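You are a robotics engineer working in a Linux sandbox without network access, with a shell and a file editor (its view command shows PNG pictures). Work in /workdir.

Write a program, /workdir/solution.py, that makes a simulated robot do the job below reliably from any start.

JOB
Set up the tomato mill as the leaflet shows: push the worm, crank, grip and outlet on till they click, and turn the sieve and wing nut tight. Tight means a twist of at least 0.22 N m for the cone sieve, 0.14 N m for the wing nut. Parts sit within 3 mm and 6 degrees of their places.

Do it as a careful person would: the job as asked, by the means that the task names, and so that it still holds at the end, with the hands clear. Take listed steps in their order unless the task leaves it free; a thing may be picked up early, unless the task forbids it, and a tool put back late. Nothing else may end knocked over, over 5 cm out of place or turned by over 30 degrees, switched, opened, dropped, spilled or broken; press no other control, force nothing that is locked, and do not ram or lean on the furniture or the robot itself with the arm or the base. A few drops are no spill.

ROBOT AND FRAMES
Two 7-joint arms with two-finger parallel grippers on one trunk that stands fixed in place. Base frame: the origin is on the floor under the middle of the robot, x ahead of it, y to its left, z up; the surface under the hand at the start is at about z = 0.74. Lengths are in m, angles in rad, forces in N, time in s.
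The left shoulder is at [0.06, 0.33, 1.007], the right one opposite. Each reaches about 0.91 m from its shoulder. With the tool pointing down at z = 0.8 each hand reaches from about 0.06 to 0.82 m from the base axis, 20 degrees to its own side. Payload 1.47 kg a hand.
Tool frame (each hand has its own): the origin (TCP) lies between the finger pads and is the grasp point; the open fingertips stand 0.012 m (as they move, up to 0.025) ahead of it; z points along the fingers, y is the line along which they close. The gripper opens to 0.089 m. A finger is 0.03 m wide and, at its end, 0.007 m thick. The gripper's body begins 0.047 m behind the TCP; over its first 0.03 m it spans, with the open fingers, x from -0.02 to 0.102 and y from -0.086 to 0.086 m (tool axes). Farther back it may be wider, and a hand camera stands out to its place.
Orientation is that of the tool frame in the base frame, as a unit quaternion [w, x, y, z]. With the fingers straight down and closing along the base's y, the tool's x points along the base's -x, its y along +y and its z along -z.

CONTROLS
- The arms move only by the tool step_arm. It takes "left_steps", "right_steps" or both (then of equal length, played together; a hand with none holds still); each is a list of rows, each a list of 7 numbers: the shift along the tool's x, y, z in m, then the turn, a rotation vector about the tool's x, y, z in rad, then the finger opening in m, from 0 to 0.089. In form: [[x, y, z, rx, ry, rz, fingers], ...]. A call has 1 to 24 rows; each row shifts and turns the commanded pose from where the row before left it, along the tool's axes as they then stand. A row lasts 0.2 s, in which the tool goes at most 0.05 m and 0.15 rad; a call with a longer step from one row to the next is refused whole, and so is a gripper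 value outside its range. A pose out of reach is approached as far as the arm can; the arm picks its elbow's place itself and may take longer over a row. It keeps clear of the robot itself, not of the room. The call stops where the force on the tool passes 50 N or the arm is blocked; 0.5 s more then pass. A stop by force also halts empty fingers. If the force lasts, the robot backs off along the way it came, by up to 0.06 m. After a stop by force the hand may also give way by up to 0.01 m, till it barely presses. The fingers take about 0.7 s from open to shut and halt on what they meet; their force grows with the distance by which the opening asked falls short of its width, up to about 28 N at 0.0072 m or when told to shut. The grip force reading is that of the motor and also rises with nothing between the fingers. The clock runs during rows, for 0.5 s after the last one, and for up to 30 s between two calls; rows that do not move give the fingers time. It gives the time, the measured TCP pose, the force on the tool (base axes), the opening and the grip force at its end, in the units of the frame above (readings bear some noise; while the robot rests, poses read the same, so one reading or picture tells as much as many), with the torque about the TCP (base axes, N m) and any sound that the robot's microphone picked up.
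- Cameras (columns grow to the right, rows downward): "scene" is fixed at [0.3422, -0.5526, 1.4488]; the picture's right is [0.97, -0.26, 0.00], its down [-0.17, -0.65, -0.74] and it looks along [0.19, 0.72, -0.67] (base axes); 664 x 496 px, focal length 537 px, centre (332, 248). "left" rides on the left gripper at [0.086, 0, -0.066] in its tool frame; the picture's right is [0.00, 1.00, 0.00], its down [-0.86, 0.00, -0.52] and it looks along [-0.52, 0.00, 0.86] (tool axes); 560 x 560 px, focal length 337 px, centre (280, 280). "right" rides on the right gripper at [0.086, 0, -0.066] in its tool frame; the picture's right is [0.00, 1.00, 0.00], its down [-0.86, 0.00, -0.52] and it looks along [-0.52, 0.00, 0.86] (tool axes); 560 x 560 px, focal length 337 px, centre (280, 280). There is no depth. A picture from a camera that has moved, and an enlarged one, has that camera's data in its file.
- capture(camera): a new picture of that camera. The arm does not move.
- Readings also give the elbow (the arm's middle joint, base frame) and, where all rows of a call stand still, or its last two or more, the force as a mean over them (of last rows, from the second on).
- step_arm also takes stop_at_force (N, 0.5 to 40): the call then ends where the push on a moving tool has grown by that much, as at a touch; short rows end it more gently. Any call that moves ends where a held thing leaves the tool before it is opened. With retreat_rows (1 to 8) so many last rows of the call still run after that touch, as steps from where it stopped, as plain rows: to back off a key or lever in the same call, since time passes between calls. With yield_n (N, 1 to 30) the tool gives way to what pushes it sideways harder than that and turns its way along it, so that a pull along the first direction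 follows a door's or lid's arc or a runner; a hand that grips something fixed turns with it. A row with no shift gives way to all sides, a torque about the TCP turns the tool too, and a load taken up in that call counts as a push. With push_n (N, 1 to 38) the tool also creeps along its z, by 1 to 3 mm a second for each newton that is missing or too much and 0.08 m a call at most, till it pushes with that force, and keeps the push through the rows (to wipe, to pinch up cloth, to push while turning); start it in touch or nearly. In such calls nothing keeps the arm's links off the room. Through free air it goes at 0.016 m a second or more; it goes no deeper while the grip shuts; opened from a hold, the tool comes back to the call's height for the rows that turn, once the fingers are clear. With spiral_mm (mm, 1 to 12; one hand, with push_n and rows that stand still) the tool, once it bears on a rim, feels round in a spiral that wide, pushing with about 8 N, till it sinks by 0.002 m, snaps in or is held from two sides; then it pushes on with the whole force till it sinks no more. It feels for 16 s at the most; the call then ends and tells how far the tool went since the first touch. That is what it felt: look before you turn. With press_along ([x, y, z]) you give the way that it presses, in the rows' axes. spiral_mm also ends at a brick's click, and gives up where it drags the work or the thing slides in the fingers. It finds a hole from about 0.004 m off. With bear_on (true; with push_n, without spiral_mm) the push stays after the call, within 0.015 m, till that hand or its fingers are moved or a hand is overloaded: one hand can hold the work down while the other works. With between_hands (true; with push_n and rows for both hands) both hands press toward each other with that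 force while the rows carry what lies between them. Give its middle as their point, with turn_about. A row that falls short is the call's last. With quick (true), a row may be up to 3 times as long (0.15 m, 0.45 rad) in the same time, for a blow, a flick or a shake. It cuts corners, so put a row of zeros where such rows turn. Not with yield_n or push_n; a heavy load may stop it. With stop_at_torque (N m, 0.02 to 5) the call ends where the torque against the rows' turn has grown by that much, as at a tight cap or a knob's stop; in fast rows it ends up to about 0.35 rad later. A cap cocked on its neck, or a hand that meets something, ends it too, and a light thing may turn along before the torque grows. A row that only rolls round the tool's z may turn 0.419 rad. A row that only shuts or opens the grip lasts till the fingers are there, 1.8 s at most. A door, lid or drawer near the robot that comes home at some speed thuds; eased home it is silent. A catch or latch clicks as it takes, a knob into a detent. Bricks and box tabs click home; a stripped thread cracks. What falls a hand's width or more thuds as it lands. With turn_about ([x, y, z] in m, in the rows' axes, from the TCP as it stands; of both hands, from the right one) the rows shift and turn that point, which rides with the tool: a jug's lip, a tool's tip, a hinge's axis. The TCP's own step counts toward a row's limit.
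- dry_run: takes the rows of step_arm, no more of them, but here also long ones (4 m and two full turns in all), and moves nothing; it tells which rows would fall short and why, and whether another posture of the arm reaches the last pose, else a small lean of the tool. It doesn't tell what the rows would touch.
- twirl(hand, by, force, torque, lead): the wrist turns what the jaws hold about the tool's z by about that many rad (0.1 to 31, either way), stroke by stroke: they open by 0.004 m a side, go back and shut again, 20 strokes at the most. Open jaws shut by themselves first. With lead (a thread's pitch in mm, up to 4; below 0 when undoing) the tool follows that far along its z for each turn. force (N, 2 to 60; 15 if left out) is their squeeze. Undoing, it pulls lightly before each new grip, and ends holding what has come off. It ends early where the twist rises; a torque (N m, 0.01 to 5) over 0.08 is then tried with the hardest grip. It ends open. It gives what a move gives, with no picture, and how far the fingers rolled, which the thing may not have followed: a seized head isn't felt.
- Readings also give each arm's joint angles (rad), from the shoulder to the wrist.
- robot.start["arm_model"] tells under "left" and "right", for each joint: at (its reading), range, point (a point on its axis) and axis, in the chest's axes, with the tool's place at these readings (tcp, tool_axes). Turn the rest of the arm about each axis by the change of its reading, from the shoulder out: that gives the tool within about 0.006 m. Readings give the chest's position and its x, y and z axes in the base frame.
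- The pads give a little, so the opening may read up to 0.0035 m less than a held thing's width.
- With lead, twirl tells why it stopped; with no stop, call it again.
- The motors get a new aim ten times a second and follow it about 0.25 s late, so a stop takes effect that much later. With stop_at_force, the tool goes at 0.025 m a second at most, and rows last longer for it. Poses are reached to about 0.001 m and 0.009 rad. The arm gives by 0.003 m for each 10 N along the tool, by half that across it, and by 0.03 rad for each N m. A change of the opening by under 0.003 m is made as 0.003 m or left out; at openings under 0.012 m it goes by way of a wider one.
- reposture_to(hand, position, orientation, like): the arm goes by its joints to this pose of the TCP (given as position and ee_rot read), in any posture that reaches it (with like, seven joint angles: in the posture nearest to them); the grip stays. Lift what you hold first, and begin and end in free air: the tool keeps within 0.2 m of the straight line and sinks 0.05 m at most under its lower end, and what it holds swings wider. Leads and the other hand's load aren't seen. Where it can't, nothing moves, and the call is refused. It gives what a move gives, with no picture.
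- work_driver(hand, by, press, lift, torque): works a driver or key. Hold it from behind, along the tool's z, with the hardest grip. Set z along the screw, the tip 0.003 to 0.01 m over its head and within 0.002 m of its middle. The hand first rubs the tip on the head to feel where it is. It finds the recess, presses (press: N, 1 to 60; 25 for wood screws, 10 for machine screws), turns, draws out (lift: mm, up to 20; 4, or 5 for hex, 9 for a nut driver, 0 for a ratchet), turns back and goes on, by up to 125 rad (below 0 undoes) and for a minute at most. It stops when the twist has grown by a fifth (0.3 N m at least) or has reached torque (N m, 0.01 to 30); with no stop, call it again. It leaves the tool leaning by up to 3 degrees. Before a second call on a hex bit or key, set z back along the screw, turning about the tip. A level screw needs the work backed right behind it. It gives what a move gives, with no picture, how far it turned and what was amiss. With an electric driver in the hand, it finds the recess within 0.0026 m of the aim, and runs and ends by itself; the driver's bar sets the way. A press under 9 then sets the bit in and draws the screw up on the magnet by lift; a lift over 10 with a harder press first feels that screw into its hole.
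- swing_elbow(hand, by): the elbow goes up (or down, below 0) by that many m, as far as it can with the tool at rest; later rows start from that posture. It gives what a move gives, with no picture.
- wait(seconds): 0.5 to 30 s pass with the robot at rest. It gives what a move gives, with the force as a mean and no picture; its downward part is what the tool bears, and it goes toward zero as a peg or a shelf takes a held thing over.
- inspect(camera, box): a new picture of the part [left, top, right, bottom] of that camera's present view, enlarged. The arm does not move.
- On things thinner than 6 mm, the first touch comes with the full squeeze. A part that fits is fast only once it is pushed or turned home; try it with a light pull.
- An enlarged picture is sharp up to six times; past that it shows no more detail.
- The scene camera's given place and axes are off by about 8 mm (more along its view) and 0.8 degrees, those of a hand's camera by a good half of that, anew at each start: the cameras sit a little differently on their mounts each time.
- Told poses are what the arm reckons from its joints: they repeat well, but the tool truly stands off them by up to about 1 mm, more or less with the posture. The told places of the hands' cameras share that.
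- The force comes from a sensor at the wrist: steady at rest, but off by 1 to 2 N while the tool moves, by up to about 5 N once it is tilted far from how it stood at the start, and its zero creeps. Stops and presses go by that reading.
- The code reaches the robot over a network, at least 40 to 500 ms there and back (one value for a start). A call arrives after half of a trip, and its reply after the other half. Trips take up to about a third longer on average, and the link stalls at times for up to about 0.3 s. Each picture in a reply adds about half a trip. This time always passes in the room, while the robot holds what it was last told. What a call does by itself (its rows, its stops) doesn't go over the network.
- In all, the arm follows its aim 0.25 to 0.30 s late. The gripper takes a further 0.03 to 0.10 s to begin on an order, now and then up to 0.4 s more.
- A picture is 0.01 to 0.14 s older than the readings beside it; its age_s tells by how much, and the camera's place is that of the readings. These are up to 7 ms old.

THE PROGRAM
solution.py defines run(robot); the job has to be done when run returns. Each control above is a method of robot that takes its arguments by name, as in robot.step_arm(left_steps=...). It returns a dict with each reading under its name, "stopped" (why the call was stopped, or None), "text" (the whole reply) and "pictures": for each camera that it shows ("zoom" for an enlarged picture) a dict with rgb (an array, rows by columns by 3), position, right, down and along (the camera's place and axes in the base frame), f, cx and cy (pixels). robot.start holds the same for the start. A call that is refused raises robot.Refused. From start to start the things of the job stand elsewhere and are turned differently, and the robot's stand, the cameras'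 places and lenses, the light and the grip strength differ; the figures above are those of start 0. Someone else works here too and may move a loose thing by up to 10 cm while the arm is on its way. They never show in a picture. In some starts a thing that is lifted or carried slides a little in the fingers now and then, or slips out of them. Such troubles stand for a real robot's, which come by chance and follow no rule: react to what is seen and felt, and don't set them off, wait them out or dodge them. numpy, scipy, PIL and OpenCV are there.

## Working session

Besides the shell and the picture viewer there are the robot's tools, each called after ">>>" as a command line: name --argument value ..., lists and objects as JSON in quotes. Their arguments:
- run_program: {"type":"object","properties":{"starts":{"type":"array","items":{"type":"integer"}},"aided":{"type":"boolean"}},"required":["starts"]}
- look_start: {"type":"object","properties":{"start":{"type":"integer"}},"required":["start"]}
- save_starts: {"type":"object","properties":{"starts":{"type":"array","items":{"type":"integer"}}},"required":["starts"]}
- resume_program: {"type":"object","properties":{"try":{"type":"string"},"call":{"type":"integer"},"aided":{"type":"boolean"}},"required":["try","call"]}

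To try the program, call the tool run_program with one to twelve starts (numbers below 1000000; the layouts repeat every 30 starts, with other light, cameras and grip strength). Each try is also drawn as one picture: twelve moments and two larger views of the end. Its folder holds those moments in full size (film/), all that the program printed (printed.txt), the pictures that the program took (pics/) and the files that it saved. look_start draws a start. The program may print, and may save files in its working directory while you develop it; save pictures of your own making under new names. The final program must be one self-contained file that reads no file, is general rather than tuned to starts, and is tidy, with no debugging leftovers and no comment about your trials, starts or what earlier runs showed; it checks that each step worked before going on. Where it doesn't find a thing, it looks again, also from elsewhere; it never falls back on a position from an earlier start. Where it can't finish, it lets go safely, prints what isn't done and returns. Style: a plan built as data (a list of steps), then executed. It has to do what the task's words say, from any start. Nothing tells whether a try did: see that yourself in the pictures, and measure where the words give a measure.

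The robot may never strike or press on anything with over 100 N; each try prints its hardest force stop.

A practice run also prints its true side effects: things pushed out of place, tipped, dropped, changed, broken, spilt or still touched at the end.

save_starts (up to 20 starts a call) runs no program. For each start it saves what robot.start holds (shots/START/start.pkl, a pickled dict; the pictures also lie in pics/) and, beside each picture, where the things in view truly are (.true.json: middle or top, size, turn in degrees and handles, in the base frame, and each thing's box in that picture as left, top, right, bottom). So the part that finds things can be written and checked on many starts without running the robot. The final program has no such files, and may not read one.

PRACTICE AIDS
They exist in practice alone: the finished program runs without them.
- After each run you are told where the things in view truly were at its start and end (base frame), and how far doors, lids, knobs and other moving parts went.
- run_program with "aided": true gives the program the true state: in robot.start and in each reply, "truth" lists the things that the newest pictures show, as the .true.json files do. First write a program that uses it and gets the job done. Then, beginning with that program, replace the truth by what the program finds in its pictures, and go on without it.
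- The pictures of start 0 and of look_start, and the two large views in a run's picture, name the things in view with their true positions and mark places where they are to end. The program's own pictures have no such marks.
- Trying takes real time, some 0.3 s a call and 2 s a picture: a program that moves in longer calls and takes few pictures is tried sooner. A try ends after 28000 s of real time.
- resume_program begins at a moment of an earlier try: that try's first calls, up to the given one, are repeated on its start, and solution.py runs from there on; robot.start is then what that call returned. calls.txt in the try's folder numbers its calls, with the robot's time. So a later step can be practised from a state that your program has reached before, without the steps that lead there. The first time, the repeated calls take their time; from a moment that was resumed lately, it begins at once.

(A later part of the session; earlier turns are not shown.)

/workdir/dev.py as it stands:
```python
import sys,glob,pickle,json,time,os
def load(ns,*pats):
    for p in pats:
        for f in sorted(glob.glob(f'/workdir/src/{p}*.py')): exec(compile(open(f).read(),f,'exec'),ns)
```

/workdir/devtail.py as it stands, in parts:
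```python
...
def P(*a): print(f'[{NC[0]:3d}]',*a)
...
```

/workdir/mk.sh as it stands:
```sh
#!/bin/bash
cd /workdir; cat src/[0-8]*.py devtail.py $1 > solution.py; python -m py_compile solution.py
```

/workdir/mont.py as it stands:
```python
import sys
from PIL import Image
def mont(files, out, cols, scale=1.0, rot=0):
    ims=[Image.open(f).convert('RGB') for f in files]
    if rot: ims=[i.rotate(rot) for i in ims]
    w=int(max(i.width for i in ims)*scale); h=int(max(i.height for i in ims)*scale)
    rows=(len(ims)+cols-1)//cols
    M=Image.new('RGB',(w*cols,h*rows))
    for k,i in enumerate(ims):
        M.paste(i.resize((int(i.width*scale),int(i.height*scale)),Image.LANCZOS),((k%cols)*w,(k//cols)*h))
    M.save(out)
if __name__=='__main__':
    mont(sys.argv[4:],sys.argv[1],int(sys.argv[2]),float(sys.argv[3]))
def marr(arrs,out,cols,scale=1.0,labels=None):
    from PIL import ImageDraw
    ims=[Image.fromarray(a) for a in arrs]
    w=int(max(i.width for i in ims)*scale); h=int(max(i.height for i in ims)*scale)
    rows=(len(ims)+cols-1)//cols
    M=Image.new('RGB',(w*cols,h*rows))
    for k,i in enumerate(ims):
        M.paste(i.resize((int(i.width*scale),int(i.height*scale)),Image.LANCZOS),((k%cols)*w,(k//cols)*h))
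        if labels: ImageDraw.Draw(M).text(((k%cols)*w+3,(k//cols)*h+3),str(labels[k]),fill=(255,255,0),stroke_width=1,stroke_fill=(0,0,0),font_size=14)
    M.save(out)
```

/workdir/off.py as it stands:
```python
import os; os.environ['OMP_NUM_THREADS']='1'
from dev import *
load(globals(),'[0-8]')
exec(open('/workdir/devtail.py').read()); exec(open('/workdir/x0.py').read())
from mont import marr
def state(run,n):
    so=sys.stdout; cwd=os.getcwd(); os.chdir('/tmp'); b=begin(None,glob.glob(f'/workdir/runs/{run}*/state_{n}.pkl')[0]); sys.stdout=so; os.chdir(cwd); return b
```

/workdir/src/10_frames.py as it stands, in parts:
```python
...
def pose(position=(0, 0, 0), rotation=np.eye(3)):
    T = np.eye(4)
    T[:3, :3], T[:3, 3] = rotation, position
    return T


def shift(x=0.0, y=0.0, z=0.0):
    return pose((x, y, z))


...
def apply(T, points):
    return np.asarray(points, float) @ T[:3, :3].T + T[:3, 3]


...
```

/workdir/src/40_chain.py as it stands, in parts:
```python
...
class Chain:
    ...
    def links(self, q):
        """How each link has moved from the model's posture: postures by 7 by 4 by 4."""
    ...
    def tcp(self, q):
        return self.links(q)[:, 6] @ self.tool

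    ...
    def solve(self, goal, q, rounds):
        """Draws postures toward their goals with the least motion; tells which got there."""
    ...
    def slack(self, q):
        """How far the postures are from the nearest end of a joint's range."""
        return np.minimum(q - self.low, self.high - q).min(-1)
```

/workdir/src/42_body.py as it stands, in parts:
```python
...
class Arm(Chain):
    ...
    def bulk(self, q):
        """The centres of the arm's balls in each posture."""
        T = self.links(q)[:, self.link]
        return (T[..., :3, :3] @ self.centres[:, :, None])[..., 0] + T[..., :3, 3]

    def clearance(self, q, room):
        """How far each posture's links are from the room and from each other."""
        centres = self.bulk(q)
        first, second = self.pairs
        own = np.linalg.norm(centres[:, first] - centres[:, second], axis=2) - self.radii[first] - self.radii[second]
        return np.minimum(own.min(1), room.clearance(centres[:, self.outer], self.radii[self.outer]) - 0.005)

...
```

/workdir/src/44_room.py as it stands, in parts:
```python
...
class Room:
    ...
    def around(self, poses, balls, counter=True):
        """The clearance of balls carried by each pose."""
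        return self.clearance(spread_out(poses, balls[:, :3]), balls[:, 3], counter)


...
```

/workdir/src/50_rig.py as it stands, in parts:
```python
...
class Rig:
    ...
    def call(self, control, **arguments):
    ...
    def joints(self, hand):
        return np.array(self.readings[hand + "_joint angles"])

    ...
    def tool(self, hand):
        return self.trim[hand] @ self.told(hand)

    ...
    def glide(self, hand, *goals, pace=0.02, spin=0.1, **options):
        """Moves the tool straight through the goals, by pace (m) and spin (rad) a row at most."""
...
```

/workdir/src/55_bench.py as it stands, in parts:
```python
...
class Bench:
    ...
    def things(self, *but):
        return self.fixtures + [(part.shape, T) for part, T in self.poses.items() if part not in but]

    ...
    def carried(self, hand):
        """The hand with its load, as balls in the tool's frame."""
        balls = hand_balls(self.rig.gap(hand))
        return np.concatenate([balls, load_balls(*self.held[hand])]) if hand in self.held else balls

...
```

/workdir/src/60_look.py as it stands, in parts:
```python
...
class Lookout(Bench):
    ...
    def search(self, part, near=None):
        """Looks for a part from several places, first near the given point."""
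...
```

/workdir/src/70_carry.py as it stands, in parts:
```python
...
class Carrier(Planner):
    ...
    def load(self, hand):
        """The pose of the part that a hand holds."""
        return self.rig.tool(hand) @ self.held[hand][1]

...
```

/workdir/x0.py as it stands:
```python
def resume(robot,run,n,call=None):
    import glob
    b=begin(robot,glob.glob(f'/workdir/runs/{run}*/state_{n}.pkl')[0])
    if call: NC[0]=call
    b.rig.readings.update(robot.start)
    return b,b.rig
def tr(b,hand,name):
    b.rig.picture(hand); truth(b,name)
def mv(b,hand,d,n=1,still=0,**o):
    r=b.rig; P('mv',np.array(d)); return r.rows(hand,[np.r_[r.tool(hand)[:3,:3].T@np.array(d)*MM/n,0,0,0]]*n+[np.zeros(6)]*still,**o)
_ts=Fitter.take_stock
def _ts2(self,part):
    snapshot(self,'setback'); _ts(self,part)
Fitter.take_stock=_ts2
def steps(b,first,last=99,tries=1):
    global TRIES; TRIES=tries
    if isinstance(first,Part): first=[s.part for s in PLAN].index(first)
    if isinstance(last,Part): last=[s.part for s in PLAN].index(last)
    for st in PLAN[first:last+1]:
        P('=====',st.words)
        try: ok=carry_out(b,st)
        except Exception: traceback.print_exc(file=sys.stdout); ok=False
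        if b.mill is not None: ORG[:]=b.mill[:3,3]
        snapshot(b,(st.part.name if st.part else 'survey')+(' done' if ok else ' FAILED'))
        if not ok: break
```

View /workdir/runs/054_start4/film.png

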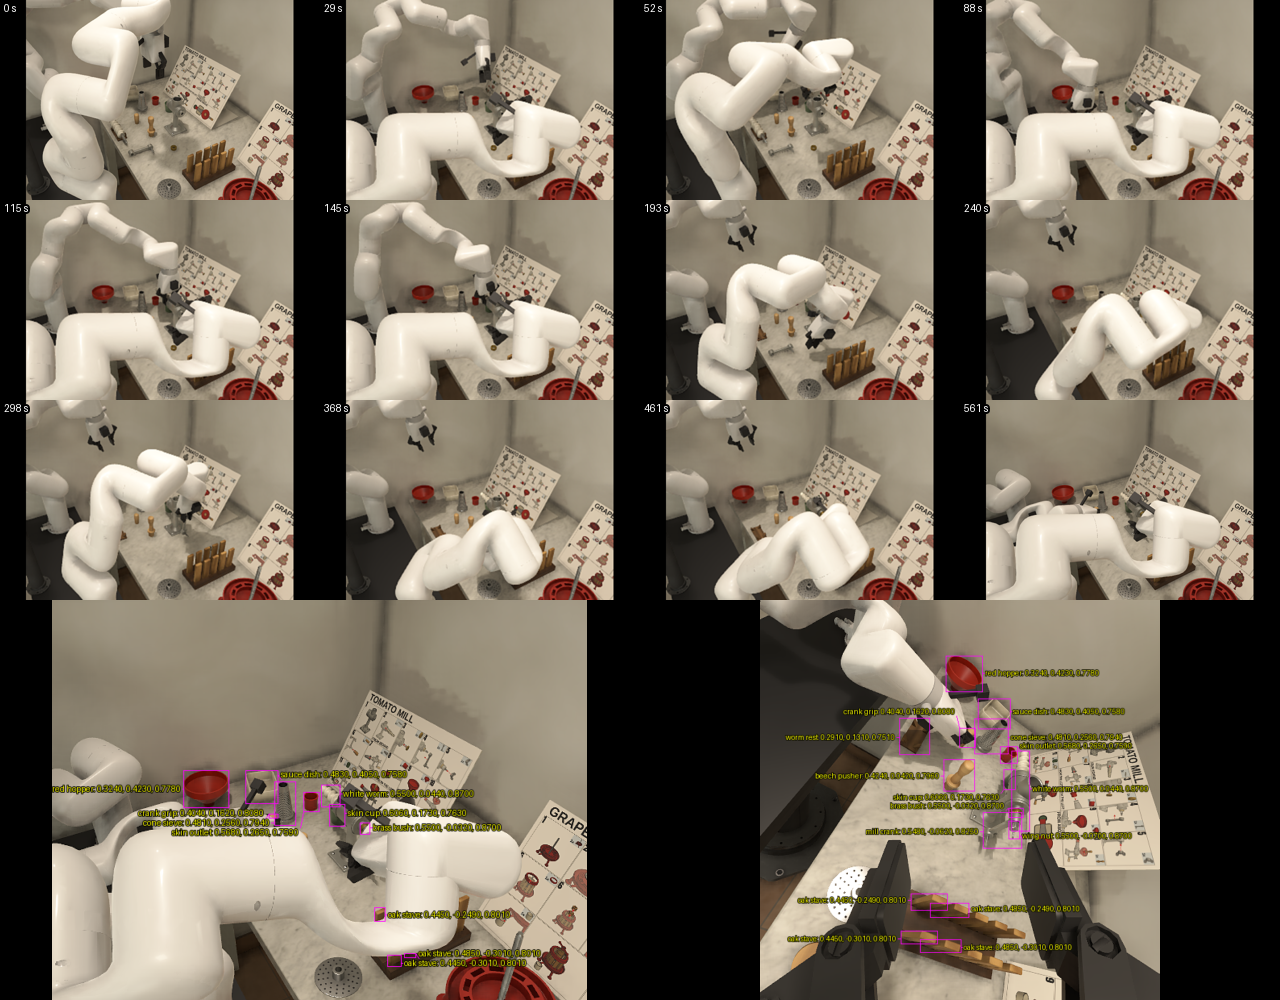

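```bash
cd /workdir && sed -n '300,306p' runs/054_start4/calls.txt | cut -c1-400; cat > t20.py <<'E'
from off import *
b=state('054_start4',342); r=b.rig
rows=[]
for f in sorted(glob.glob('runs/05*/log.txt')):
    for l in open(f):
        m=re.search(r'(\d+) t=\S+ reposture_to (\w) .* dq (\S+) like=\[(.*?)\] q=\[(.*?)\]',l)
        if m:
            h='left' if m[2]=='l' else 'right'; a=r.arms[h]; q=np.array(m[5].split(),float); like=np.array(m[4].split(),float)
            B=a.bulk(q)[0]; d=np.hypot(B[:,0],B[:,1]); k=np.argmin(d)
            T=a.links(q)[0]; J=np.array([apply(T[j],a.points[j]) for j in range(7)])
            rows.append((d[k],f[5:15],m[1],h,float(m[3]),a.link[k],B[k].round(2),J[3].round(2),J[5].round(2)))
rows.sort(key=lambda x:x[0])
for x in rows[:25]: print('%.3f'%x[0],*x[1:])
print(len(rows))
print([ (x[1],x[2],x[4]) for x in rows if x[4]>0.1])
a=r.arms['left']; print(a.points, a.zero)
E
python t20.py;  ./lg 054_start5 260 | grep -n "" | sed -n '/=====.*set the cup/,$p' | grep -E "REFUSED|reposture|out of reach"  | cut -c1-230 | sed 's/F=.*dq/dq/' | uniq | head -40
```

```text
300 487.2 s reposture_to
301 490.5 s reposture_to
302 491.5 s wait
303 492.5 s step_arm
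304 495.0 s reposture_to
305 496.0 s wait
306 496.1 s inspect
0.022 054_start5 551 left 0.01 4 [0.02 0.   1.15] [-0.11  0.22  1.22] [ 0.1  -0.01  1.06]
0.024 054_start5 407 left 0.01 3 [0.   0.02 1.24] [-0.05  0.12  1.19] [ 0.22 -0.09  1.24]
0.035 054_start5 570 left 0.04 3 [0.01 0.03 1.01] [-0.09  0.08  1.06] [0.23 0.11 0.92]
0.038 054_start5 571 left 0.02 3 [0.03 0.02 1.1 ] [-0.06  0.06  1.04] [0.26 0.09 0.9 ]
0.041 054_start5 552 left 0.02 3 [0.02 0.04 1.06] [-0.07  0.09  1.12] [0.21 0.1  0.92]
0.041 054_start5 572 left 0.04 3 [0.03 0.03 1.09] [-0.04  0.05  1.03] [0.28 0.09 0.88]
0.046 054_start5 393 left 0.01 2 [-0.    0.05  1.07] [-0.    0.05  1.07] [ 0.28 -0.12  0.94]
0.049 054_start5 562 left 0.01 3 [0.01 0.05 1.09] [-0.09  0.11  1.13] [0.22 0.1  0.96]
0.060 054_start5 392 left 0.01 3 [ 0.04 -0.04  1.1 ] [-0.02  0.06  1.11] [ 0.26 -0.13  1.  ]
0.067 054_start5 569 left 0.01 3 [-0.01  0.07  1.13] [-0.13  0.12  1.09] [0.19 0.15 0.95]
0.068 054_start8 12 right 0.01 2 [ 0.04 -0.05  1.12] [ 0.04 -0.05  1.12] [0.34 0.12 1.05]
0.073 054_start5 568 left 0.0 3 [-0.01  0.07  1.16] [-0.13  0.13  1.11] [0.18 0.12 0.96]
0.076 054_start5 566 left 0.01 3 [-0.    0.08  1.07] [-0.13  0.14  1.13] [0.18 0.1  0.97]
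0.077 054_start8 16 right 0.0 2 [ 0.04 -0.07  1.14] [ 0.04 -0.06  1.14] [0.33 0.13 1.11]
0.079 054_start5 565 left 0.03 3 [-0.    0.08  1.07] [-0.13  0.14  1.13] [0.18 0.1  0.97]
0.079 054_start5 391 left 0.01 2 [0.03 0.07 1.15] [0.03 0.07 1.15] [ 0.28 -0.12  1.  ]
0.083 054_start5 563 left 0.01 4 [0.06 0.06 1.01] [-0.15  0.16  1.13] [0.16 0.11 0.98]
0.083 054_start5 564 left 0.04 3 [-0.01  0.08  1.07] [-0.14  0.15  1.14] [0.17 0.1  0.97]
0.090 054_start5 20 left 0.01 3 [0.08 0.04 1.26] [0.   0.12 1.21] [ 0.32 -0.02  1.24]
0.093 054_start4 330 left 0.01 4 [-0.    0.09  1.02] [-0.18  0.18  1.11] [0.12 0.08 0.94]
0.094 054_start4 304 left 0.01 4 [-0.    0.09  1.02] [-0.17  0.18  1.11] [0.12 0.09 0.94]
0.095 054_start4 317 left 0.01 4 [-0.    0.1   1.02] [-0.18  0.18  1.11] [0.12 0.09 0.94]
0.104 054_start9 22 left 0.01 3 [0.1  0.02 1.25] [0.04 0.12 1.22] [ 0.3  -0.11  1.18]
0.110 054_start4 22 left 0.01 3 [0.11 0.02 1.25] [0.05 0.12 1.21] [ 0.31 -0.11  1.18]
0.112 054_start5 289 right 0.09 5 [0.11 0.   1.04] [ 0.22 -0.26  1.25] [0.11 0.   1.04]
528
[('054_start7', '561', 0.18), ('054_start5', '367', 0.46), ('054_start5', '525', 0.19), ('054_start7', '562', 0.16), ('054_start7', '384', 0.11), ('054_start7', '533', 0.18), ('054_start4', '126', 0.24), ('054_start9', '29', 0.13), ('054_start5', '255', 0.14), ('054_start9', '320', 0.12), ('054_start8', '201', 0.11), ('054_start5', '516', 0.15), ('054_start5', '540', 0.22), ('054_start5', '273', 0.17), ('054_start5', '271', 0.16), ('054_start5', '481', 0.17), ('054_start5', '539', 0.21), ('054_start5', '257', 0.17), ('054_start4', '58', 0.15), ('054_start4', '3', 0.33), ('054_start5', '206', 0.46), ('054_start4', '110', 0.17), ('053_start3', '421', 1.24), ('051_start6', '12', 0.14), ('051_start6', '17', 0.15), ('051_start6', '13',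 0.12), ('050_start3', '415', 0.49), ('054_start6', '21', 0.14)]
[[ 0.06  0.33  1.01]
 [ 0.06  0.33  1.01]
 [-0.06  0.37  1.27]
 [-0.01  0.36  1.29]
 [ 0.32  0.27  1.36]
 [ 0.32  0.27  1.36]
 [ 0.39  0.25  1.26]] [ 0.34 -0.45 -0.07  2.05 -0.03  1.53 -2.86]
752: 551 t=999.6 reposture_to l p=[-155.78 -85.76 133.16] dq 0.01 like=[-0.32 -0.75 1.62 2.43 -1.34 0.82 -2.57] q=[-0.32 -0.74 1.63 2.43 -1.35 0.84 -2.57] 
753: 552 t=1002.3 reposture_to l p=[-65.45 120.47 -73.52] dq 0.02 like=[-0.89 -1.07 1.98 2.63 -2.19 0.45 -2.56] q=[-0.88 -1.09 1.98 2.62 -2.2 0.44 -2.54] 
766: 562 t=1017.2 reposture_to l p=[-61.73 125.13 -32.72] dq 0.01 like=[-0.79 -1.09 1.81 2.65 -2.26 0.35 -2.6 ] q=[-0.79 -1.09 1.81 2.65 -2.27 0.34 -2.6 ] 
767: 563 t=1018.5 reposture_to l p=[-113.23 124.72 -20.92] dq 0.01 like=[-0.5 -1.13 1.7 2.78 -2.1 0.21 -2.69] q=[-0.5 -1.13 1.7 2.78 -2.1 0.22 -2.7 ] 
768: 564 t=1020.8 reposture_to l p=[-98.23 109.72 -10.72] dq 0.04 like=[-0.55 -1.12 1.73 2.75 -1.6 0.31 -1.56] q=[-0.56 -1.09 1.73 2.75 -1.62 0.34 -1.56] 
769:[564] REFUSED reposture_to was refused: it found no way there; nothing moved
770: 565 t=1022.7 reposture_to l p=[-91.63 112.33 -5.22] dq 0.03 like=[-0.57 -1.1 1.74 2.73 -1.36 0.36 -1. ] q=[-0.58 -1.09 1.74 2.73 -1.39 0.38 -0.98] 
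771:[565] REFUSED reposture_to was refused: it found no way there; nothing moved
772: 566 t=1024.3 reposture_to l p=[-89.03 113.73 -2.82] dq 0.01 like=[-0.58 -1.1 1.75 2.73 -1.24 0.39 -0.7 ] q=[-0.59 -1.09 1.75 2.72 -1.25 0.4 -0.7 ] 
773:[566] REFUSED reposture_to was refused: it found no way there; nothing moved
774:[566] REFUSED reposture_to was refused: it found no way there; nothing moved
775:set the cup under the outlet: reposture_to was refused: it found no way there; nothing moved
781: 568 t=1027.5 reposture_to l p=[-85.39 171.5 -1.24] dq 0.00 like=[-0.62 -1.16 1.79 2.77 -0.96 0.42 -0.02] q=[-0.62 -1.16 1.79 2.77 -0.96 0.42 -0.02] 
782: 569 t=1029.2 reposture_to l p=[-87.91 229.6 1.66] dq 0.01 like=[-0.66 -1.22 1.84 2.83 -0.68 0.45 0.67] q=[-0.66 -1.23 1.83 2.83 -0.69 0.44 0.68] 
783: 570 t=1030.9 reposture_to l p=[-47.18 199.09 -28.34] dq 0.04 like=[-0.87 -1.32 1.91 2.62 -0.37 0.44 1.32] q=[-0.87 -1.34 1.92 2.62 -0.33 0.43 1.3 ] 
784: 571 t=1032.2 reposture_to l p=[-25.92 189.59 -49.58] dq 0.02 like=[-0.97 -1.37 1.95 2.51 -0.19 0.43 1.63] q=[-0.97 -1.38 1.95 2.51 -0.17 0.43 1.62] 
785: 572 t=1033.6 reposture_to l p=[ -6.46 181.71 -76.51] dq 0.04 like=[-1.08 -1.41 1.99 2.41 -0.05 0.43 1.97] q=[-1.08 -1.42 1.99 2.41 -0.01 0.43 1.93] 
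809:[582] REFUSED reposture_to was refused: it found no way there; nothing moved
810:set the dish under the sieve: reposture_to was refused: it found no way there; nothing moved
815:[582] REFUSED reposture_to was refused: it found no way there; nothing moved
816:set the dish under the sieve: reposture_to was refused: it found no way there; nothing moved
821:[582] REFUSED reposture_to was refused: it found no way there; nothing moved
822:set the dish under the sieve: reposture_to was refused: it found no way there; nothing moved
827:[582] REFUSED reposture_to was refused: it found no way there; nothing moved
828:set the dish under the sieve: reposture_to was refused: it found no way there; nothing moved
833:[582] REFUSED reposture_to was refused: it found no way there; nothing moved
834:set the dish under the sieve: reposture_to was refused: it found no way there; nothing moved
836:[582] REFUSED reposture_to was refused: it found no way there; nothing moved
837:take the hands clear: reposture_to was refused: it found no way there; nothing moved
838:[582] REFUSED reposture_to was refused: it found no way there; nothing moved
839:take the hands clear: reposture_to was refused: it found no way there; nothing moved
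840:[582] REFUSED reposture_to was refused: it found no way there; nothing moved
841:take the hands clear: reposture_to was refused: it found no way there; nothing moved
842:[582] REFUSED reposture_to was refused: it found no way there; nothing moved
843:take the hands clear: reposture_to was refused: it found no way there; nothing moved
844:[582] REFUSED reposture_to was refused: it found no way there; nothing moved
845:take the hands clear: reposture_to was refused: it found no way there; nothing moved
```

```bash
cd /workdir && cat > e3.py <<'E'
def rp(b,hand,q,tag):
    r=b.rig; arm=r.arms[hand]; goal=arm.tcp(q)[0]
    try:
        r.call('reposture_to',hand=hand,position=(goal[:3,3]-r.eyes[hand].offset).tolist(),orientation=np.roll(Rotation.from_matrix(goal[:3,:3]).as_quat(),1).tolist(),like=q.tolist()); P('OK',tag); return True
    except Setback: P('no',tag); return False
def run(robot):
    b,r=resume(robot,'054_start4',342); h='left'; arm=r.arms[h]
    for rnd in range(5):
        q0=r.joints(h); T0=arm.tcp(q0)[0]; P('q',q0,r.readings['left_elbow'])
        for d in (X,-X,Y,-Y,Z,-Z):
            o=robot.dry_run(left_steps=[[*(T0[:3,:3].T@d*0.02),0,0,0,0]]); P('dry',d,o['text'][:400])
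        rp(b,h,q0,'zero')
        for d in (X,-X,Y,-Y,Z,5*Z):
            q=arm.solve((pose(d*0.02)@T0)[None],q0,8)[0][0]
            if rp(b,h,q,d): rp(b,h,q0,'back')
        r.call('swing_elbow',hand=h,by=0.04)
E
./mk.sh "x0.py e3.py"
```

```text
(no output)
```

>>> resume_program --try "054_start4" --call 342

```text
start 4: the program ran to its end; ended at 597 s after 89 calls; force stops 0; side effects: tm grip is still touched; picture: runs/055_start4/film.png
truly, at the start (base frame, m): brass bush middle [0.47, -0.087, 0.745], turned -148.0 degrees; red hopper middle [0.324, 0.423, 0.778], turned -119.0 degrees; beech pusher middle [0.424, 0.042, 0.796], turned -106.0 degrees; sauce dish middle [0.483, 0.405, 0.758], turned 165.0 degrees; skin cup middle [0.606, 0.173, 0.763], turned 67.0 degrees; white worm middle [0.291, 0.142, 0.766], turned 90.0 degrees; cone sieve middle [0.481, 0.256, 0.794], turned -28.0 degrees; skin outlet middle [0.568, 0.265, 0.759], turned 141.0 degrees; mill crank middle [0.331, -0.046, 0.752], turned -3.0 degrees; wing nut middle [0.604, -0.19, 0.753], turned 64.0 degrees; crank grip middle [0.404, 0.162, 0.768], turned 75.0 degrees; worm rest middle [0.291, 0.131, 0.751], turned -90.0 degrees; oak stave middle [0.445, -0.249, 0.801], turned -180.0 degrees; oak stave middle [0.485, -0.249, 0.801], turned -180.0 degrees; oak stave middle [0.525, -0.249, 0.801], turned -180.0 degrees; oak stave middle [0.445, -0.301, 0.801], turned -180.0 degrees
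truly, at the end (base frame, m): brass bush middle [0.55, -0.032, 0.87], turned 0.0 degrees; red hopper middle [0.324, 0.423, 0.778], turned -119.0 degrees; beech pusher middle [0.424, 0.042, 0.796], turned -106.0 degrees; sauce dish middle [0.483, 0.405, 0.758], turned 165.0 degrees; skin cup middle [0.606, 0.173, 0.763], turned 67.0 degrees; white worm middle [0.55, 0.044, 0.87], turned -180.0 degrees; cone sieve middle [0.481, 0.256, 0.794], turned -28.0 degrees; skin outlet middle [0.568, 0.265, 0.759], turned 141.0 degrees; mill crank middle [0.548, -0.062, 0.825], turned 180.0 degrees; wing nut middle [0.55, -0.07, 0.87], turned -180.0 degrees; crank grip middle [0.405, 0.179, 0.912], turned 75.0 degrees; worm rest middle [0.291, 0.131, 0.751], turned -91.0 degrees; oak stave middle [0.445, -0.301, 0.801], turned -180.0 degrees; oak stave middle [0.445, -0.249, 0.801], turned -180.0 degrees; oak stave middle [0.485, -0.301, 0.801], turned -180.0 degrees; oak stave middle [0.485, -0.249, 0.801], turned -180.0 degrees
```

```bash
cd /workdir && ./lg "" 260 | grep -v REFUSED | sed 's/F=.*dq/dq/' | head -100
```

```text
/workdir/runs/055_start4
[342] q [-0.36 -1.81 1.93 2.67 1.25 0.81 0.89] [-0.185, 0.185, 0.92]
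[342] dry [1. 0. 0.] left hand would fall short: row 1 (row 1: the arm would meet the robots body; short by 0.02 m and 0.0 rad; another posture of the arm reaches the last pose)
[342] dry [-1. -0. -0.] every row is in reach
[342] dry [0. 1. 0.] every row is in reach
[342] dry [-0. -1. -0.] every row is in reach
[342] dry [0. 0. 1.] every row is in reach
[342] dry [-0. -0. -1.] every row is in reach
[342] no zero
[342] no [1. 0. 0.]
 343 t=557.8 reposture_to l p=[-182.11 133.08 -41.81] dq 0.04 like=[-0.27 -1.79 1.93 2.7 1.21 0.85 0.95] q=[-0.29 -1.75 1.93 2.71 1.18 0.81 0.96] 
[343] OK [-1. -0. -0.]
[343] no back
 344 t=558.7 reposture_to l p=[-162.8 152.77 -42.18] dq 0.05 like=[-0.34 -1.79 1.96 2.72 1.3 0.78 0.86] q=[-0.36 -1.74 1.96 2.72 1.26 0.73 0.88] 
[344] OK [0. 1. 0.]
[344] no back
[344] no [-0. -1. -0.]
[344] no [0. 0. 1.]
[344] no [0. 0. 5.]
 345 t=559.8 swing_elbow l {by: 0.04} p=[-162.6 153.17 -41.98] F=[0.8 1.7 3.8] M=[-0.42 0.45 -0.09] g=23.9/27.8 left hand out of reach, approached as far as the arm can: row 1
[345] q [-0.36 -1.74 1.96 2.72 1.26 0.73 0.88] [-0.189, 0.1831, 0.9382]
[345] dry [1. 0. 0.] every row is in reach
[345] dry [-1. -0. -0.] every row is in reach
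[345] dry [0. 1. 0.] every row is in reach
[345] dry [-0. -1. -0.] every row is in reach
[345] dry [0. 0. 1.] every row is in reach
[345] dry [-0. -0. -1.] every row is in reach
[345] no zero
[345] no [1. 0. 0.]
 346 t=561.2 reposture_to l p=[-182.4 151.78 -41.88] dq 0.05 like=[-0.27 -1.72 1.96 2.76 1.22 0.77 0.94] q=[-0.29 -1.68 1.96 2.77 1.18 0.73 0.97] 
[346] OK [-1. -0. -0.]
[346] no back
 347 t=562.1 reposture_to l p=[-162.69 171.67 -41.86] dq 0.06 like=[-0.36 -1.72 1.99 2.77 1.32 0.7 0.84] q=[-0.38 -1.66 1.99 2.78 1.28 0.64 0.86] 
[347] OK [0. 1. 0.]
[347] no back
[347] no [-0. -1. -0.]
 348 t=563.1 reposture_to l p=[-162.2 151.54 -21.39] dq 0.06 like=[-0.36 -1.74 1.89 2.74 1.23 0.75 0.85] q=[-0.38 -1.68 1.88 2.74 1.18 0.7 0.87] 
[348] OK [0. 0. 1.]
[348] no back
 349 t=564.3 reposture_to l p=[-162.58 152.12 58.52] dq 0.03 like=[-0.39 -1.75 1.59 2.76 1.05 0.84 0.72] q=[-0.39 -1.72 1.59 2.76 1.02 0.81 0.74] 
[349] OK [0. 0. 5.]
[349] no back
 350 t=565.3 swing_elbow l {by: 0.04} p=[-162.48 151.62 58.12] F=[0.9 1.8 3.6] M=[-0.43 0.44 -0.09] g=23.9/28.0 
[350] q [-0.39 -1.62 1.58 2.77 0.93 0.73 0.8 ] [-0.192, 0.171, 0.993]
[350] dry [1. 0. 0.] every row is in reach
[350] dry [-1. -0. -0.] every row is in reach
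[350] dry [0. 1. 0.] every row is in reach
[350] dry [-0. -1. -0.] every row is in reach
[350] dry [0. 0. 1.] every row is in reach
[350] dry [-0. -0. -1.] every row is in reach
 351 t=566.5 reposture_to l p=[-161.78 151.32 59.21] dq 0.04 like=[-0.39 -1.62 1.58 2.77 0.93 0.73 0.8 ] q=[-0.39 -1.58 1.57 2.78 0.89 0.71 0.83] 
[351] OK zero
[351] no [1. 0. 0.]
 352 t=567.4 reposture_to l p=[-181.88 151.63 59.12] dq 0.02 like=[-0.29 -1.65 1.57 2.81 0.89 0.8 0.85] q=[-0.29 -1.66 1.57 2.8 0.91 0.81 0.83] 
[352] OK [-1. -0. -0.]
 353 t=568.3 reposture_to l p=[-161.98 150.82 59.11] dq 0.03 like=[-0.39 -1.62 1.58 2.77 0.93 0.73 0.8 ] q=[-0.39 -1.59 1.57 2.77 0.9 0.72 0.82] 
[353] OK back
[353] no [0. 1. 0.]
[353] no [-0. -1. -0.]
 354 t=569.3 reposture_to l p=[-162.17 150.89 79.41] dq 0.05 like=[-0.39 -1.63 1.51 2.77 0.89 0.76 0.77] q=[-0.39 -1.58 1.5 2.77 0.84 0.73 0.8 ] 
[354] OK [0. 0. 1.]
 355 t=570.1 reposture_to l p=[-161.88 151.02 58.71] dq 0.05 like=[-0.39 -1.62 1.58 2.77 0.93 0.73 0.8 ] q=[-0.39 -1.57 1.57 2.78 0.88 0.7 0.83] 
[355] OK back
 356 t=571.4 reposture_to l p=[-162.15 150.68 159.51] dq 0.29 like=[-0.47 -1.63 1.22 2.69 0.72 0.86 0.65] q=[-0.37 -1.41 1.18 2.72 0.43 0.73 0.87] 
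[356] OK [0. 0. 5.]
 357 t=572.7 reposture_to l p=[-162.38 151.22 58.81] dq 0.05 like=[-0.39 -1.62 1.58 2.77 0.93 0.73 0.8 ] q=[-0.38 -1.58 1.58 2.78 0.88 0.7 0.83] 
[357] OK back
 358 t=573.7 swing_elbow l {by: 0.04} p=[-162.18 150.92 59.11] F=[0.8 1.6 3.8] M=[-0.43 0.46 -0.08] g=23.9/27.9 
[358] q [-0.38 -1.44 1.55 2.8 0.72 0.61 0.95] [-0.1909, 0.1741, 1.046]
[358] dry [1. 0. 0.] every row is in reach
[358] dry [-1. -0. -0.] every row is in reach
[358] dry [0. 1. 0.] every row is in reach
[358] dry [-0. -1. -0.] every row is in reach
[358] dry [0. 0. 1.] every row is in reach
[358] dry [-0. -0. -1.] every row is in reach
 359 t=574.9 reposture_to l p=[-161.48 151.02 60.11] dq 0.02 like=[-0.38 -1.44 1.55 2.8 0.72 0.61 0.95] q=[-0.38 -1.43 1.54 2.8 0.7 0.6 0.96] 
[359] OK zero
[359] no [1. 0. 0.]
 360 t=575.8 reposture_to l p=[-182.08 151.43 60.02] dq 0.02 like=[-0.28 -1.48 1.54 2.83 0.7 0.68 0.99] q=[-0.27 -1.46 1.53 2.83 0.68 0.67 1. ] 
[360] OK [-1. -0. -0.]
 361 t=576.7 reposture_to l p=[-161.78 150.72 59.91] dq 0.03 like=[-0.38 -1.44 1.55 2.8 0.72 0.61 0.95] q=[-0.38 -1.42 1.54 2.8 0.69 0.6 0.96] 
[361] OK back
[361] no [0. 1. 0.]
 362 t=577.8 reposture_to l p=[-161.39 130.62 59.68] dq 0.03 like=[-0.4 -1.46 1.55 2.74 0.7 0.65 0.97] q=[-0.4 -1.44 1.54 2.74 0.67 0.64 0.99] 
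[362] OK [-0. -1. -0.]
 363 t=578.7 reposture_to l p=[-162.18 150.92 60.11] dq 0.03 like=[-0.38 -1.44 1.55 2.8 0.72 0.61 0.95] q=[-0.38 -1.42 1.54 2.8 0.68 0.59 0.97] 
[363] OK back
 364 t=579.5 reposture_to l p=[-161.97 150.39 80.11] dq 0.04 like=[-0.37 -1.46 1.47 2.79 0.68 0.64 0.91] q=[-0.37 -1.43 1.46 2.79 0.64 0.63 0.94] 
[364] OK [0. 0. 1.]
 365 t=580.4 reposture_to l p=[-161.68 150.12 59.51] dq 0.04 like=[-0.38 -1.44 1.55 2.8 0.72 0.61 0.95] q=[-0.38 -1.42 1.54 2.8 0.68 0.59 0.98] 
[365] OK back
 366 t=581.5 reposture_to l p=[-161.05 150.57 160.71] dq 0.04 like=[-0.41 -1.48 1.2 2.71 0.53 0.77 0.79] q=[-0.4 -1.45 1.19 2.71 0.49 0.75 0.82] 
[366] OK [0. 0. 5.]
 367 t=582.7 reposture_to l p=[-161.58 150.22 59.71] dq 0.04 like=[-0.38 -1.44 1.55 2.8 0.72 0.61 0.95] q=[-0.38 -1.42 1.54 2.8 0.68 0.59 0.97] 
[367] OK back
 368 t=583.8 swing_elbow l {by: 0.04} p=[-161.58 150.32 60.01] F=[0.9 1.8 3.7] M=[-0.45 0.47 -0.1 ] g=23.9/28.0 
[368] q [-0.36 -1.28 1.49 2.82 0.45 0.52 1.14] [-0.183, 0.1821, 1.0948]
[368] dry [1. 0. 0.] every row is in reach
[368] dry [-1. -0. -0.] every row is in reach
[368] dry [0. 1. 0.] every row is in reach
```

```bash
cd /workdir && cat > e3.py <<'E'
def rp(b,hand,q):
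    r=b.rig; arm=r.arms[hand]; goal=arm.tcp(q)[0]; t=time.time(); q0=r.joints(hand)
    try:
        r.call('reposture_to',hand=hand,position=(goal[:3,3]-r.eyes[hand].offset).tolist(),orientation=np.roll(Rotation.from_matrix(goal[:3,:3]).as_quat(),1).tolist(),like=q.tolist()); ok=True
    except Setback: ok=False
    D.append((q0,q,ok,r.joints(hand),time.time()-t)); pickle.dump(D,open('data.pkl','wb')); return ok
D=[]
def run(robot):
    b,r=resume(robot,'054_start4',342); h='left'; arm=r.arms[h]; rng=np.random.default_rng(0)
    r.glide(h,shift(z=0.12)@r.tool(h)); r.call('swing_elbow',hand=h,by=0.08)
    room=b.room(b.things(),'right'); qc=r.joints(h); t0=time.time()
    while len(D)<400 and time.time()-t0<900:
        q0=r.joints(h); q=q0+rng.normal(0,0.1,7)+0.03*(qc-q0); qq=np.linspace(q0,q,5)[1:]
        if arm.clearance(qq,room).min()<0.005 or room.around(arm.tcp(qq),b.carried(h)).min()<0.039 or arm.slack(q)<0.15: continue
        rp(b,h,q)
E
./mk.sh "x0.py e3.py"
```

```text
(no output)
```

>>> resume_program --try "054_start4" --call 342

```text
start 4: the program ran to its end; ended at 969 s after 402 calls; force stops 0; side effects: none; picture: runs/056_start4/film.png
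truly, at the start (base frame, m): brass bush middle [0.47, -0.087, 0.745], turned -148.0 degrees; red hopper middle [0.324, 0.423, 0.778], turned -119.0 degrees; beech pusher middle [0.424, 0.042, 0.796], turned -106.0 degrees; sauce dish middle [0.483, 0.405, 0.758], turned 165.0 degrees; skin cup middle [0.606, 0.173, 0.763], turned 67.0 degrees; white worm middle [0.291, 0.142, 0.766], turned 90.0 degrees; cone sieve middle [0.481, 0.256, 0.794], turned -28.0 degrees; skin outlet middle [0.568, 0.265, 0.759], turned 141.0 degrees; mill crank middle [0.331, -0.046, 0.752], turned -3.0 degrees; wing nut middle [0.604, -0.19, 0.753], turned 64.0 degrees; crank grip middle [0.404, 0.162, 0.768], turned 75.0 degrees; worm rest middle [0.291, 0.131, 0.751], turned -90.0 degrees; oak stave middle [0.445, -0.249, 0.801], turned -180.0 degrees; oak stave middle [0.485, -0.249, 0.801], turned -180.0 degrees; oak stave middle [0.525, -0.249, 0.801], turned -180.0 degrees; oak stave middle [0.445, -0.301, 0.801], turned -180.0 degrees
truly, at the end (base frame, m): brass bush middle [0.55, -0.032, 0.87], turned 0.0 degrees; red hopper middle [0.324, 0.423, 0.778], turned -119.0 degrees; beech pusher middle [0.424, 0.042, 0.796], turned -106.0 degrees; sauce dish middle [0.483, 0.405, 0.758], turned 165.0 degrees; skin cup middle [0.606, 0.173, 0.763], turned 67.0 degrees; white worm middle [0.55, 0.044, 0.87], turned -180.0 degrees; cone sieve middle [0.481, 0.256, 0.794], turned -28.0 degrees; skin outlet middle [0.568, 0.265, 0.759], turned 141.0 degrees; mill crank middle [0.548, -0.062, 0.825], turned 180.0 degrees; wing nut middle [0.55, -0.07, 0.87], turned -180.0 degrees; crank grip middle [0.419, -0.053, 0.752], turned 136.0 degrees; worm rest middle [0.29, 0.131,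 0.751], turned -91.0 degrees; oak stave middle [0.445, -0.301, 0.801], turned -180.0 degrees; oak stave middle [0.445, -0.249, 0.801], turned -180.0 degrees; oak stave middle [0.485, -0.301, 0.801], turned -180.0 degrees; strainer disc middle [0.34, -0.265, 0.752], turned 90.0 degrees
```

```bash
cd /workdir && cat > t20.py <<'E'
from off import *
b=state('054_start4',342); r=b.rig; a=r.arms['left']
D=pickle.load(open(sorted(glob.glob('runs/*/data.pkl'))[-1],'rb'))
q0=np.array([d[0] for d in D]); q=np.array([d[1] for d in D]); ok=np.array([d[2] for d in D]); got=np.array([d[3] for d in D]); t=np.array([d[4] for d in D])
print(len(D),ok.mean(),t[ok].mean(),t[~ok].mean())
dq=np.abs(got-q).max(1)
T=a.links(q); J=np.stack([T[:,j,:3,:3]@a.points[j]+T[:,j,:3,3] for j in range(7)],1)
C=a.bulk(q); f,s=a.pairs; own=(np.linalg.norm(C[:,f]-C[:,s],axis=2)-a.radii[f]-a.radii[s]).min(1)
for k in np.flatnonzero(~ok|(dq>0.1))[:40]: print(ok[k],'%.2f'%dq[k],q[k],'elb',J[k,3],'wr',J[k,5],'own %.3f'%own[k])
print(np.percentile(dq[ok],[10,50,90,99]), np.percentile(own[ok],[0,10,50]))
E
python t20.py
```

```text
400 0.89 0.9689826905057671 0.14878025380047885
False 0.23 [-0.4  -1.76  1.49  2.74  1.15  1.12  0.65] elb [-0.19  0.17  0.96] wr [0.15 0.09 1.03] own 0.008
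False 0.14 [-0.46 -1.85  1.67  2.67  1.12  0.96  0.58] elb [-0.17  0.16  0.92] wr [0.17 0.08 0.97] own 0.019
False 0.20 [-0.56 -1.79  1.53  2.6   1.32  1.06  0.61] elb [-0.15  0.13  0.95] wr [0.18 0.06 1.01] own 0.029
False 0.15 [-0.39 -1.87  1.46  2.54  1.08  1.08  0.57] elb [-0.18  0.17  0.93] wr [0.12 0.02 1.02] own 0.053
False 0.21 [-0.56 -1.85  1.68  2.65  1.38  1.03  0.53] elb [-0.15  0.14  0.92] wr [0.19 0.08 0.97] own 0.012
False 0.18 [-0.46 -1.81  1.6   2.67  1.31  1.13  0.68] elb [-0.17  0.16  0.94] wr [0.17 0.07 0.99] own 0.010
False 0.18 [-0.45 -1.81  1.65  2.66  1.01  1.1   0.53] elb [-0.17  0.16  0.93] wr [0.16 0.07 0.98] own 0.025
False 0.13 [-0.49 -1.86  1.55  2.65  1.18  1.    0.78] elb [-0.16  0.15  0.92] wr [0.17 0.07 1.01] own 0.023
False 0.12 [-0.4  -1.87  1.56  2.63  1.2   1.    0.59] elb [-0.18  0.17  0.92] wr [0.14 0.05 1.  ] own 0.026
True 0.15 [-0.13 -1.75  1.29  2.63  1.24  1.03  0.56] elb [-0.22  0.24  0.97] wr [0.05 0.05 1.08] own 0.037
True 0.13 [-0.   -1.85  1.39  2.63  1.07  1.05  0.47] elb [-0.22  0.28  0.94] wr [0.02 0.05 1.05] own 0.038
True 0.24 [-0.02 -1.87  1.35  2.52  0.87  0.78  0.66] elb [-0.22  0.27  0.93] wr [-0.01  0.02  1.06] own 0.070
False 0.20 [ 0.07 -1.86  1.31  2.49  0.58  0.51  0.9 ] elb [-0.23  0.3   0.94] wr [-0.05  0.03  1.07] own 0.090
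True 0.55 [-0.19 -1.54  1.26  2.61 -0.07  0.66  1.42] elb [-0.22  0.23  1.03] wr [0.08 0.05 1.1 ] own 0.075
True 0.13 [-0.08 -1.2   1.08  2.56 -0.67  0.71  1.78] elb [-0.2   0.26  1.14] wr [0.09 0.06 1.16] own 0.098
False 0.29 [-0.3  -1.16  1.39  2.2  -0.74  0.85  1.73] elb [-0.18  0.2   1.13] wr [ 0.06 -0.06  1.13] own 0.149
True 0.13 [-0.33 -1.38  1.28  2.65 -0.76  0.7   1.75] elb [-0.19  0.19  1.08] wr [0.14 0.07 1.09] own 0.071
True 0.15 [-0.33 -1.26  1.12  2.54 -0.87  0.88  1.86] elb [-0.18  0.2   1.12] wr [0.14 0.06 1.15] own 0.101
True 0.44 [-0.19 -1.27  0.86  2.51 -0.93  0.89  1.93] elb [-0.2   0.24  1.13] wr [0.11 0.09 1.22] own 0.119
True 0.63 [-0.01 -1.68  1.06  2.75  0.37  0.89  1.47] elb [-0.23  0.28  1.  ] wr [0.04 0.11 1.13] own 0.056
True 0.19 [ 0.1  -1.29  0.73  2.65 -0.11  0.87  1.89] elb [-0.21  0.32  1.13] wr [0.07 0.14 1.22] own 0.099
False 0.16 [ 0.11 -1.13  1.14  2.96 -0.04  1.21  1.86] elb [-0.2   0.31  1.15] wr [0.1  0.15 1.07] own 0.015
False 0.20 [ 0.16 -1.05  1.08  2.97  0.34  1.07  1.54] elb [-0.19  0.32  1.17] wr [0.1  0.15 1.07] own 0.017
False 0.25 [-0.59 -0.91  1.7   2.34  0.58  1.67  1.12] elb [-0.11  0.16  1.18] wr [ 0.16 -0.03  1.04] own 0.111
True 0.23 [-1.14 -1.58  1.16  2.36  0.43  1.    1.51] elb [-0.02  0.04  1.02] wr [0.31 0.1  1.15] own 0.122
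True 0.22 [-1.36 -1.44  1.11  2.35  0.36  1.1   1.7 ] elb [0.04 0.04 1.07] wr [0.35 0.18 1.18] own 0.126
True 0.41 [-1.1  -1.42  1.11  2.42  0.17  0.94  1.85] elb [-0.03  0.05  1.08] wr [0.3  0.14 1.17] own 0.116
True 0.42 [-0.79 -1.44  1.22  2.48 -0.25  0.77  2.03] elb [-0.11  0.09  1.06] wr [0.24 0.08 1.13] own 0.103
False 0.13 [-0.63 -1.18  1.32  2.49 -0.69  0.87  2.31] elb [-0.13  0.13  1.13] wr [0.22 0.06 1.1 ] own 0.099
False 0.21 [-0.53 -1.28  1.25  2.5  -0.57  0.8   2.31] elb [-0.15  0.15  1.11] wr [0.18 0.05 1.12] own 0.101
False 0.16 [-0.5  -1.09  1.25  2.38 -0.52  1.17  2.04] elb [-0.14  0.17  1.16] wr [0.18 0.02 1.15] own 0.122
True 0.14 [-0.4  -1.33  1.29  2.44 -0.55  0.78  2.  ] elb [-0.18  0.17  1.09] wr [0.13 0.01 1.12] own 0.110
False 0.20 [-0.5  -1.23  1.43  2.22 -0.55  0.84  1.93] elb [-0.15  0.15  1.11] wr [ 0.13 -0.05  1.1 ] own 0.144
False 0.25 [-0.19 -1.16  1.31  2.32 -0.58  0.72  1.72] elb [-0.19  0.23  1.14] wr [ 0.06 -0.02  1.14] own 0.131
False 0.24 [-0.32 -1.7   1.61  2.45  0.16  0.32  1.67] elb [-0.2   0.19  0.97] wr [ 0.09 -0.01  0.98] own 0.098
False 0.21 [-0.46 -1.47  1.55  2.6  -0.36  0.68  1.2 ] elb [-0.18  0.15  1.04] wr [0.16 0.05 1.02] own 0.073
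False 0.20 [-0.42 -1.61  1.64  2.65 -0.21  0.69  1.7 ] elb [-0.19  0.16  0.99] wr [0.15 0.06 0.99] own 0.062
False 0.19 [-0.39 -1.67  1.84  2.65 -0.57  0.74  1.39] elb [-0.19  0.17  0.96] wr [0.14 0.07 0.93] own 0.067
False 0.17 [-0.53 -1.76  1.69  2.51 -0.5   0.68  1.56] elb [-0.16  0.14  0.95] wr [0.17 0.03 0.96] own 0.091
False 0.22 [-0.43 -1.79  1.44  2.54 -0.28  0.82  1.6 ] elb [-0.18  0.16  0.95] wr [0.13 0.03 1.04] own 0.084
[0.01 0.01 0.08 0.42] [0.01 0.04 0.08]
```

```bash
cd /workdir && cat >> t20.py <<'E'
print('----')
acc=[g for g,o in zip(got,ok) if o]
for f_ in sorted(glob.glob('runs/054*/log.txt')):
    for l in open(f_):
        m=re.search(r'(\d+) t=\S+ reposture_to l .* dq (\S+) like=\[(.*?)\] q=\[(.*?)\]',l)
        if m: acc.append(np.array(m[4].split(),float))
acc=np.array(acc); ref=q[~ok&(own>0.03)]; dev_=q[ok&(dq>0.1)]
im=np.full((900,1500,3),255,np.uint8)
def JJ(q):
    T=a.links(q); return np.stack([T[:,j,:3,:3]@a.points[j]+T[:,j,:3,3] for j in range(7)],1)
for Q,c in ((acc,(0,170,0)),(dev_,(0,0,255)),(ref,(255,0,0))):
    J=JJ(Q)
    for j,qq in zip(J,Q):
        e,w=j[3],j[5]
        for k,(u,v) in enumerate([(e[0]*800+250,400-e[1]*800),(w[0]*800+100,300-w[1]*800),(w[1]*800+200,250-(w[2]-1.05)*800),(qq[0]*120+300,qq[2]*120+100),(qq[4]*80+250,qq[5]*120+100),(qq[1]*120+300,qq[3]*200-200)]):
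            if 0<u<500 and 0<v<450: cv2.circle(im,(int(u+500*(k%3)),int(v+450*(k//3))),3,c,-1)
Image.fromarray(im).save('v/m1.png')
E
python t20.py | tail -1
```

```text
----
```

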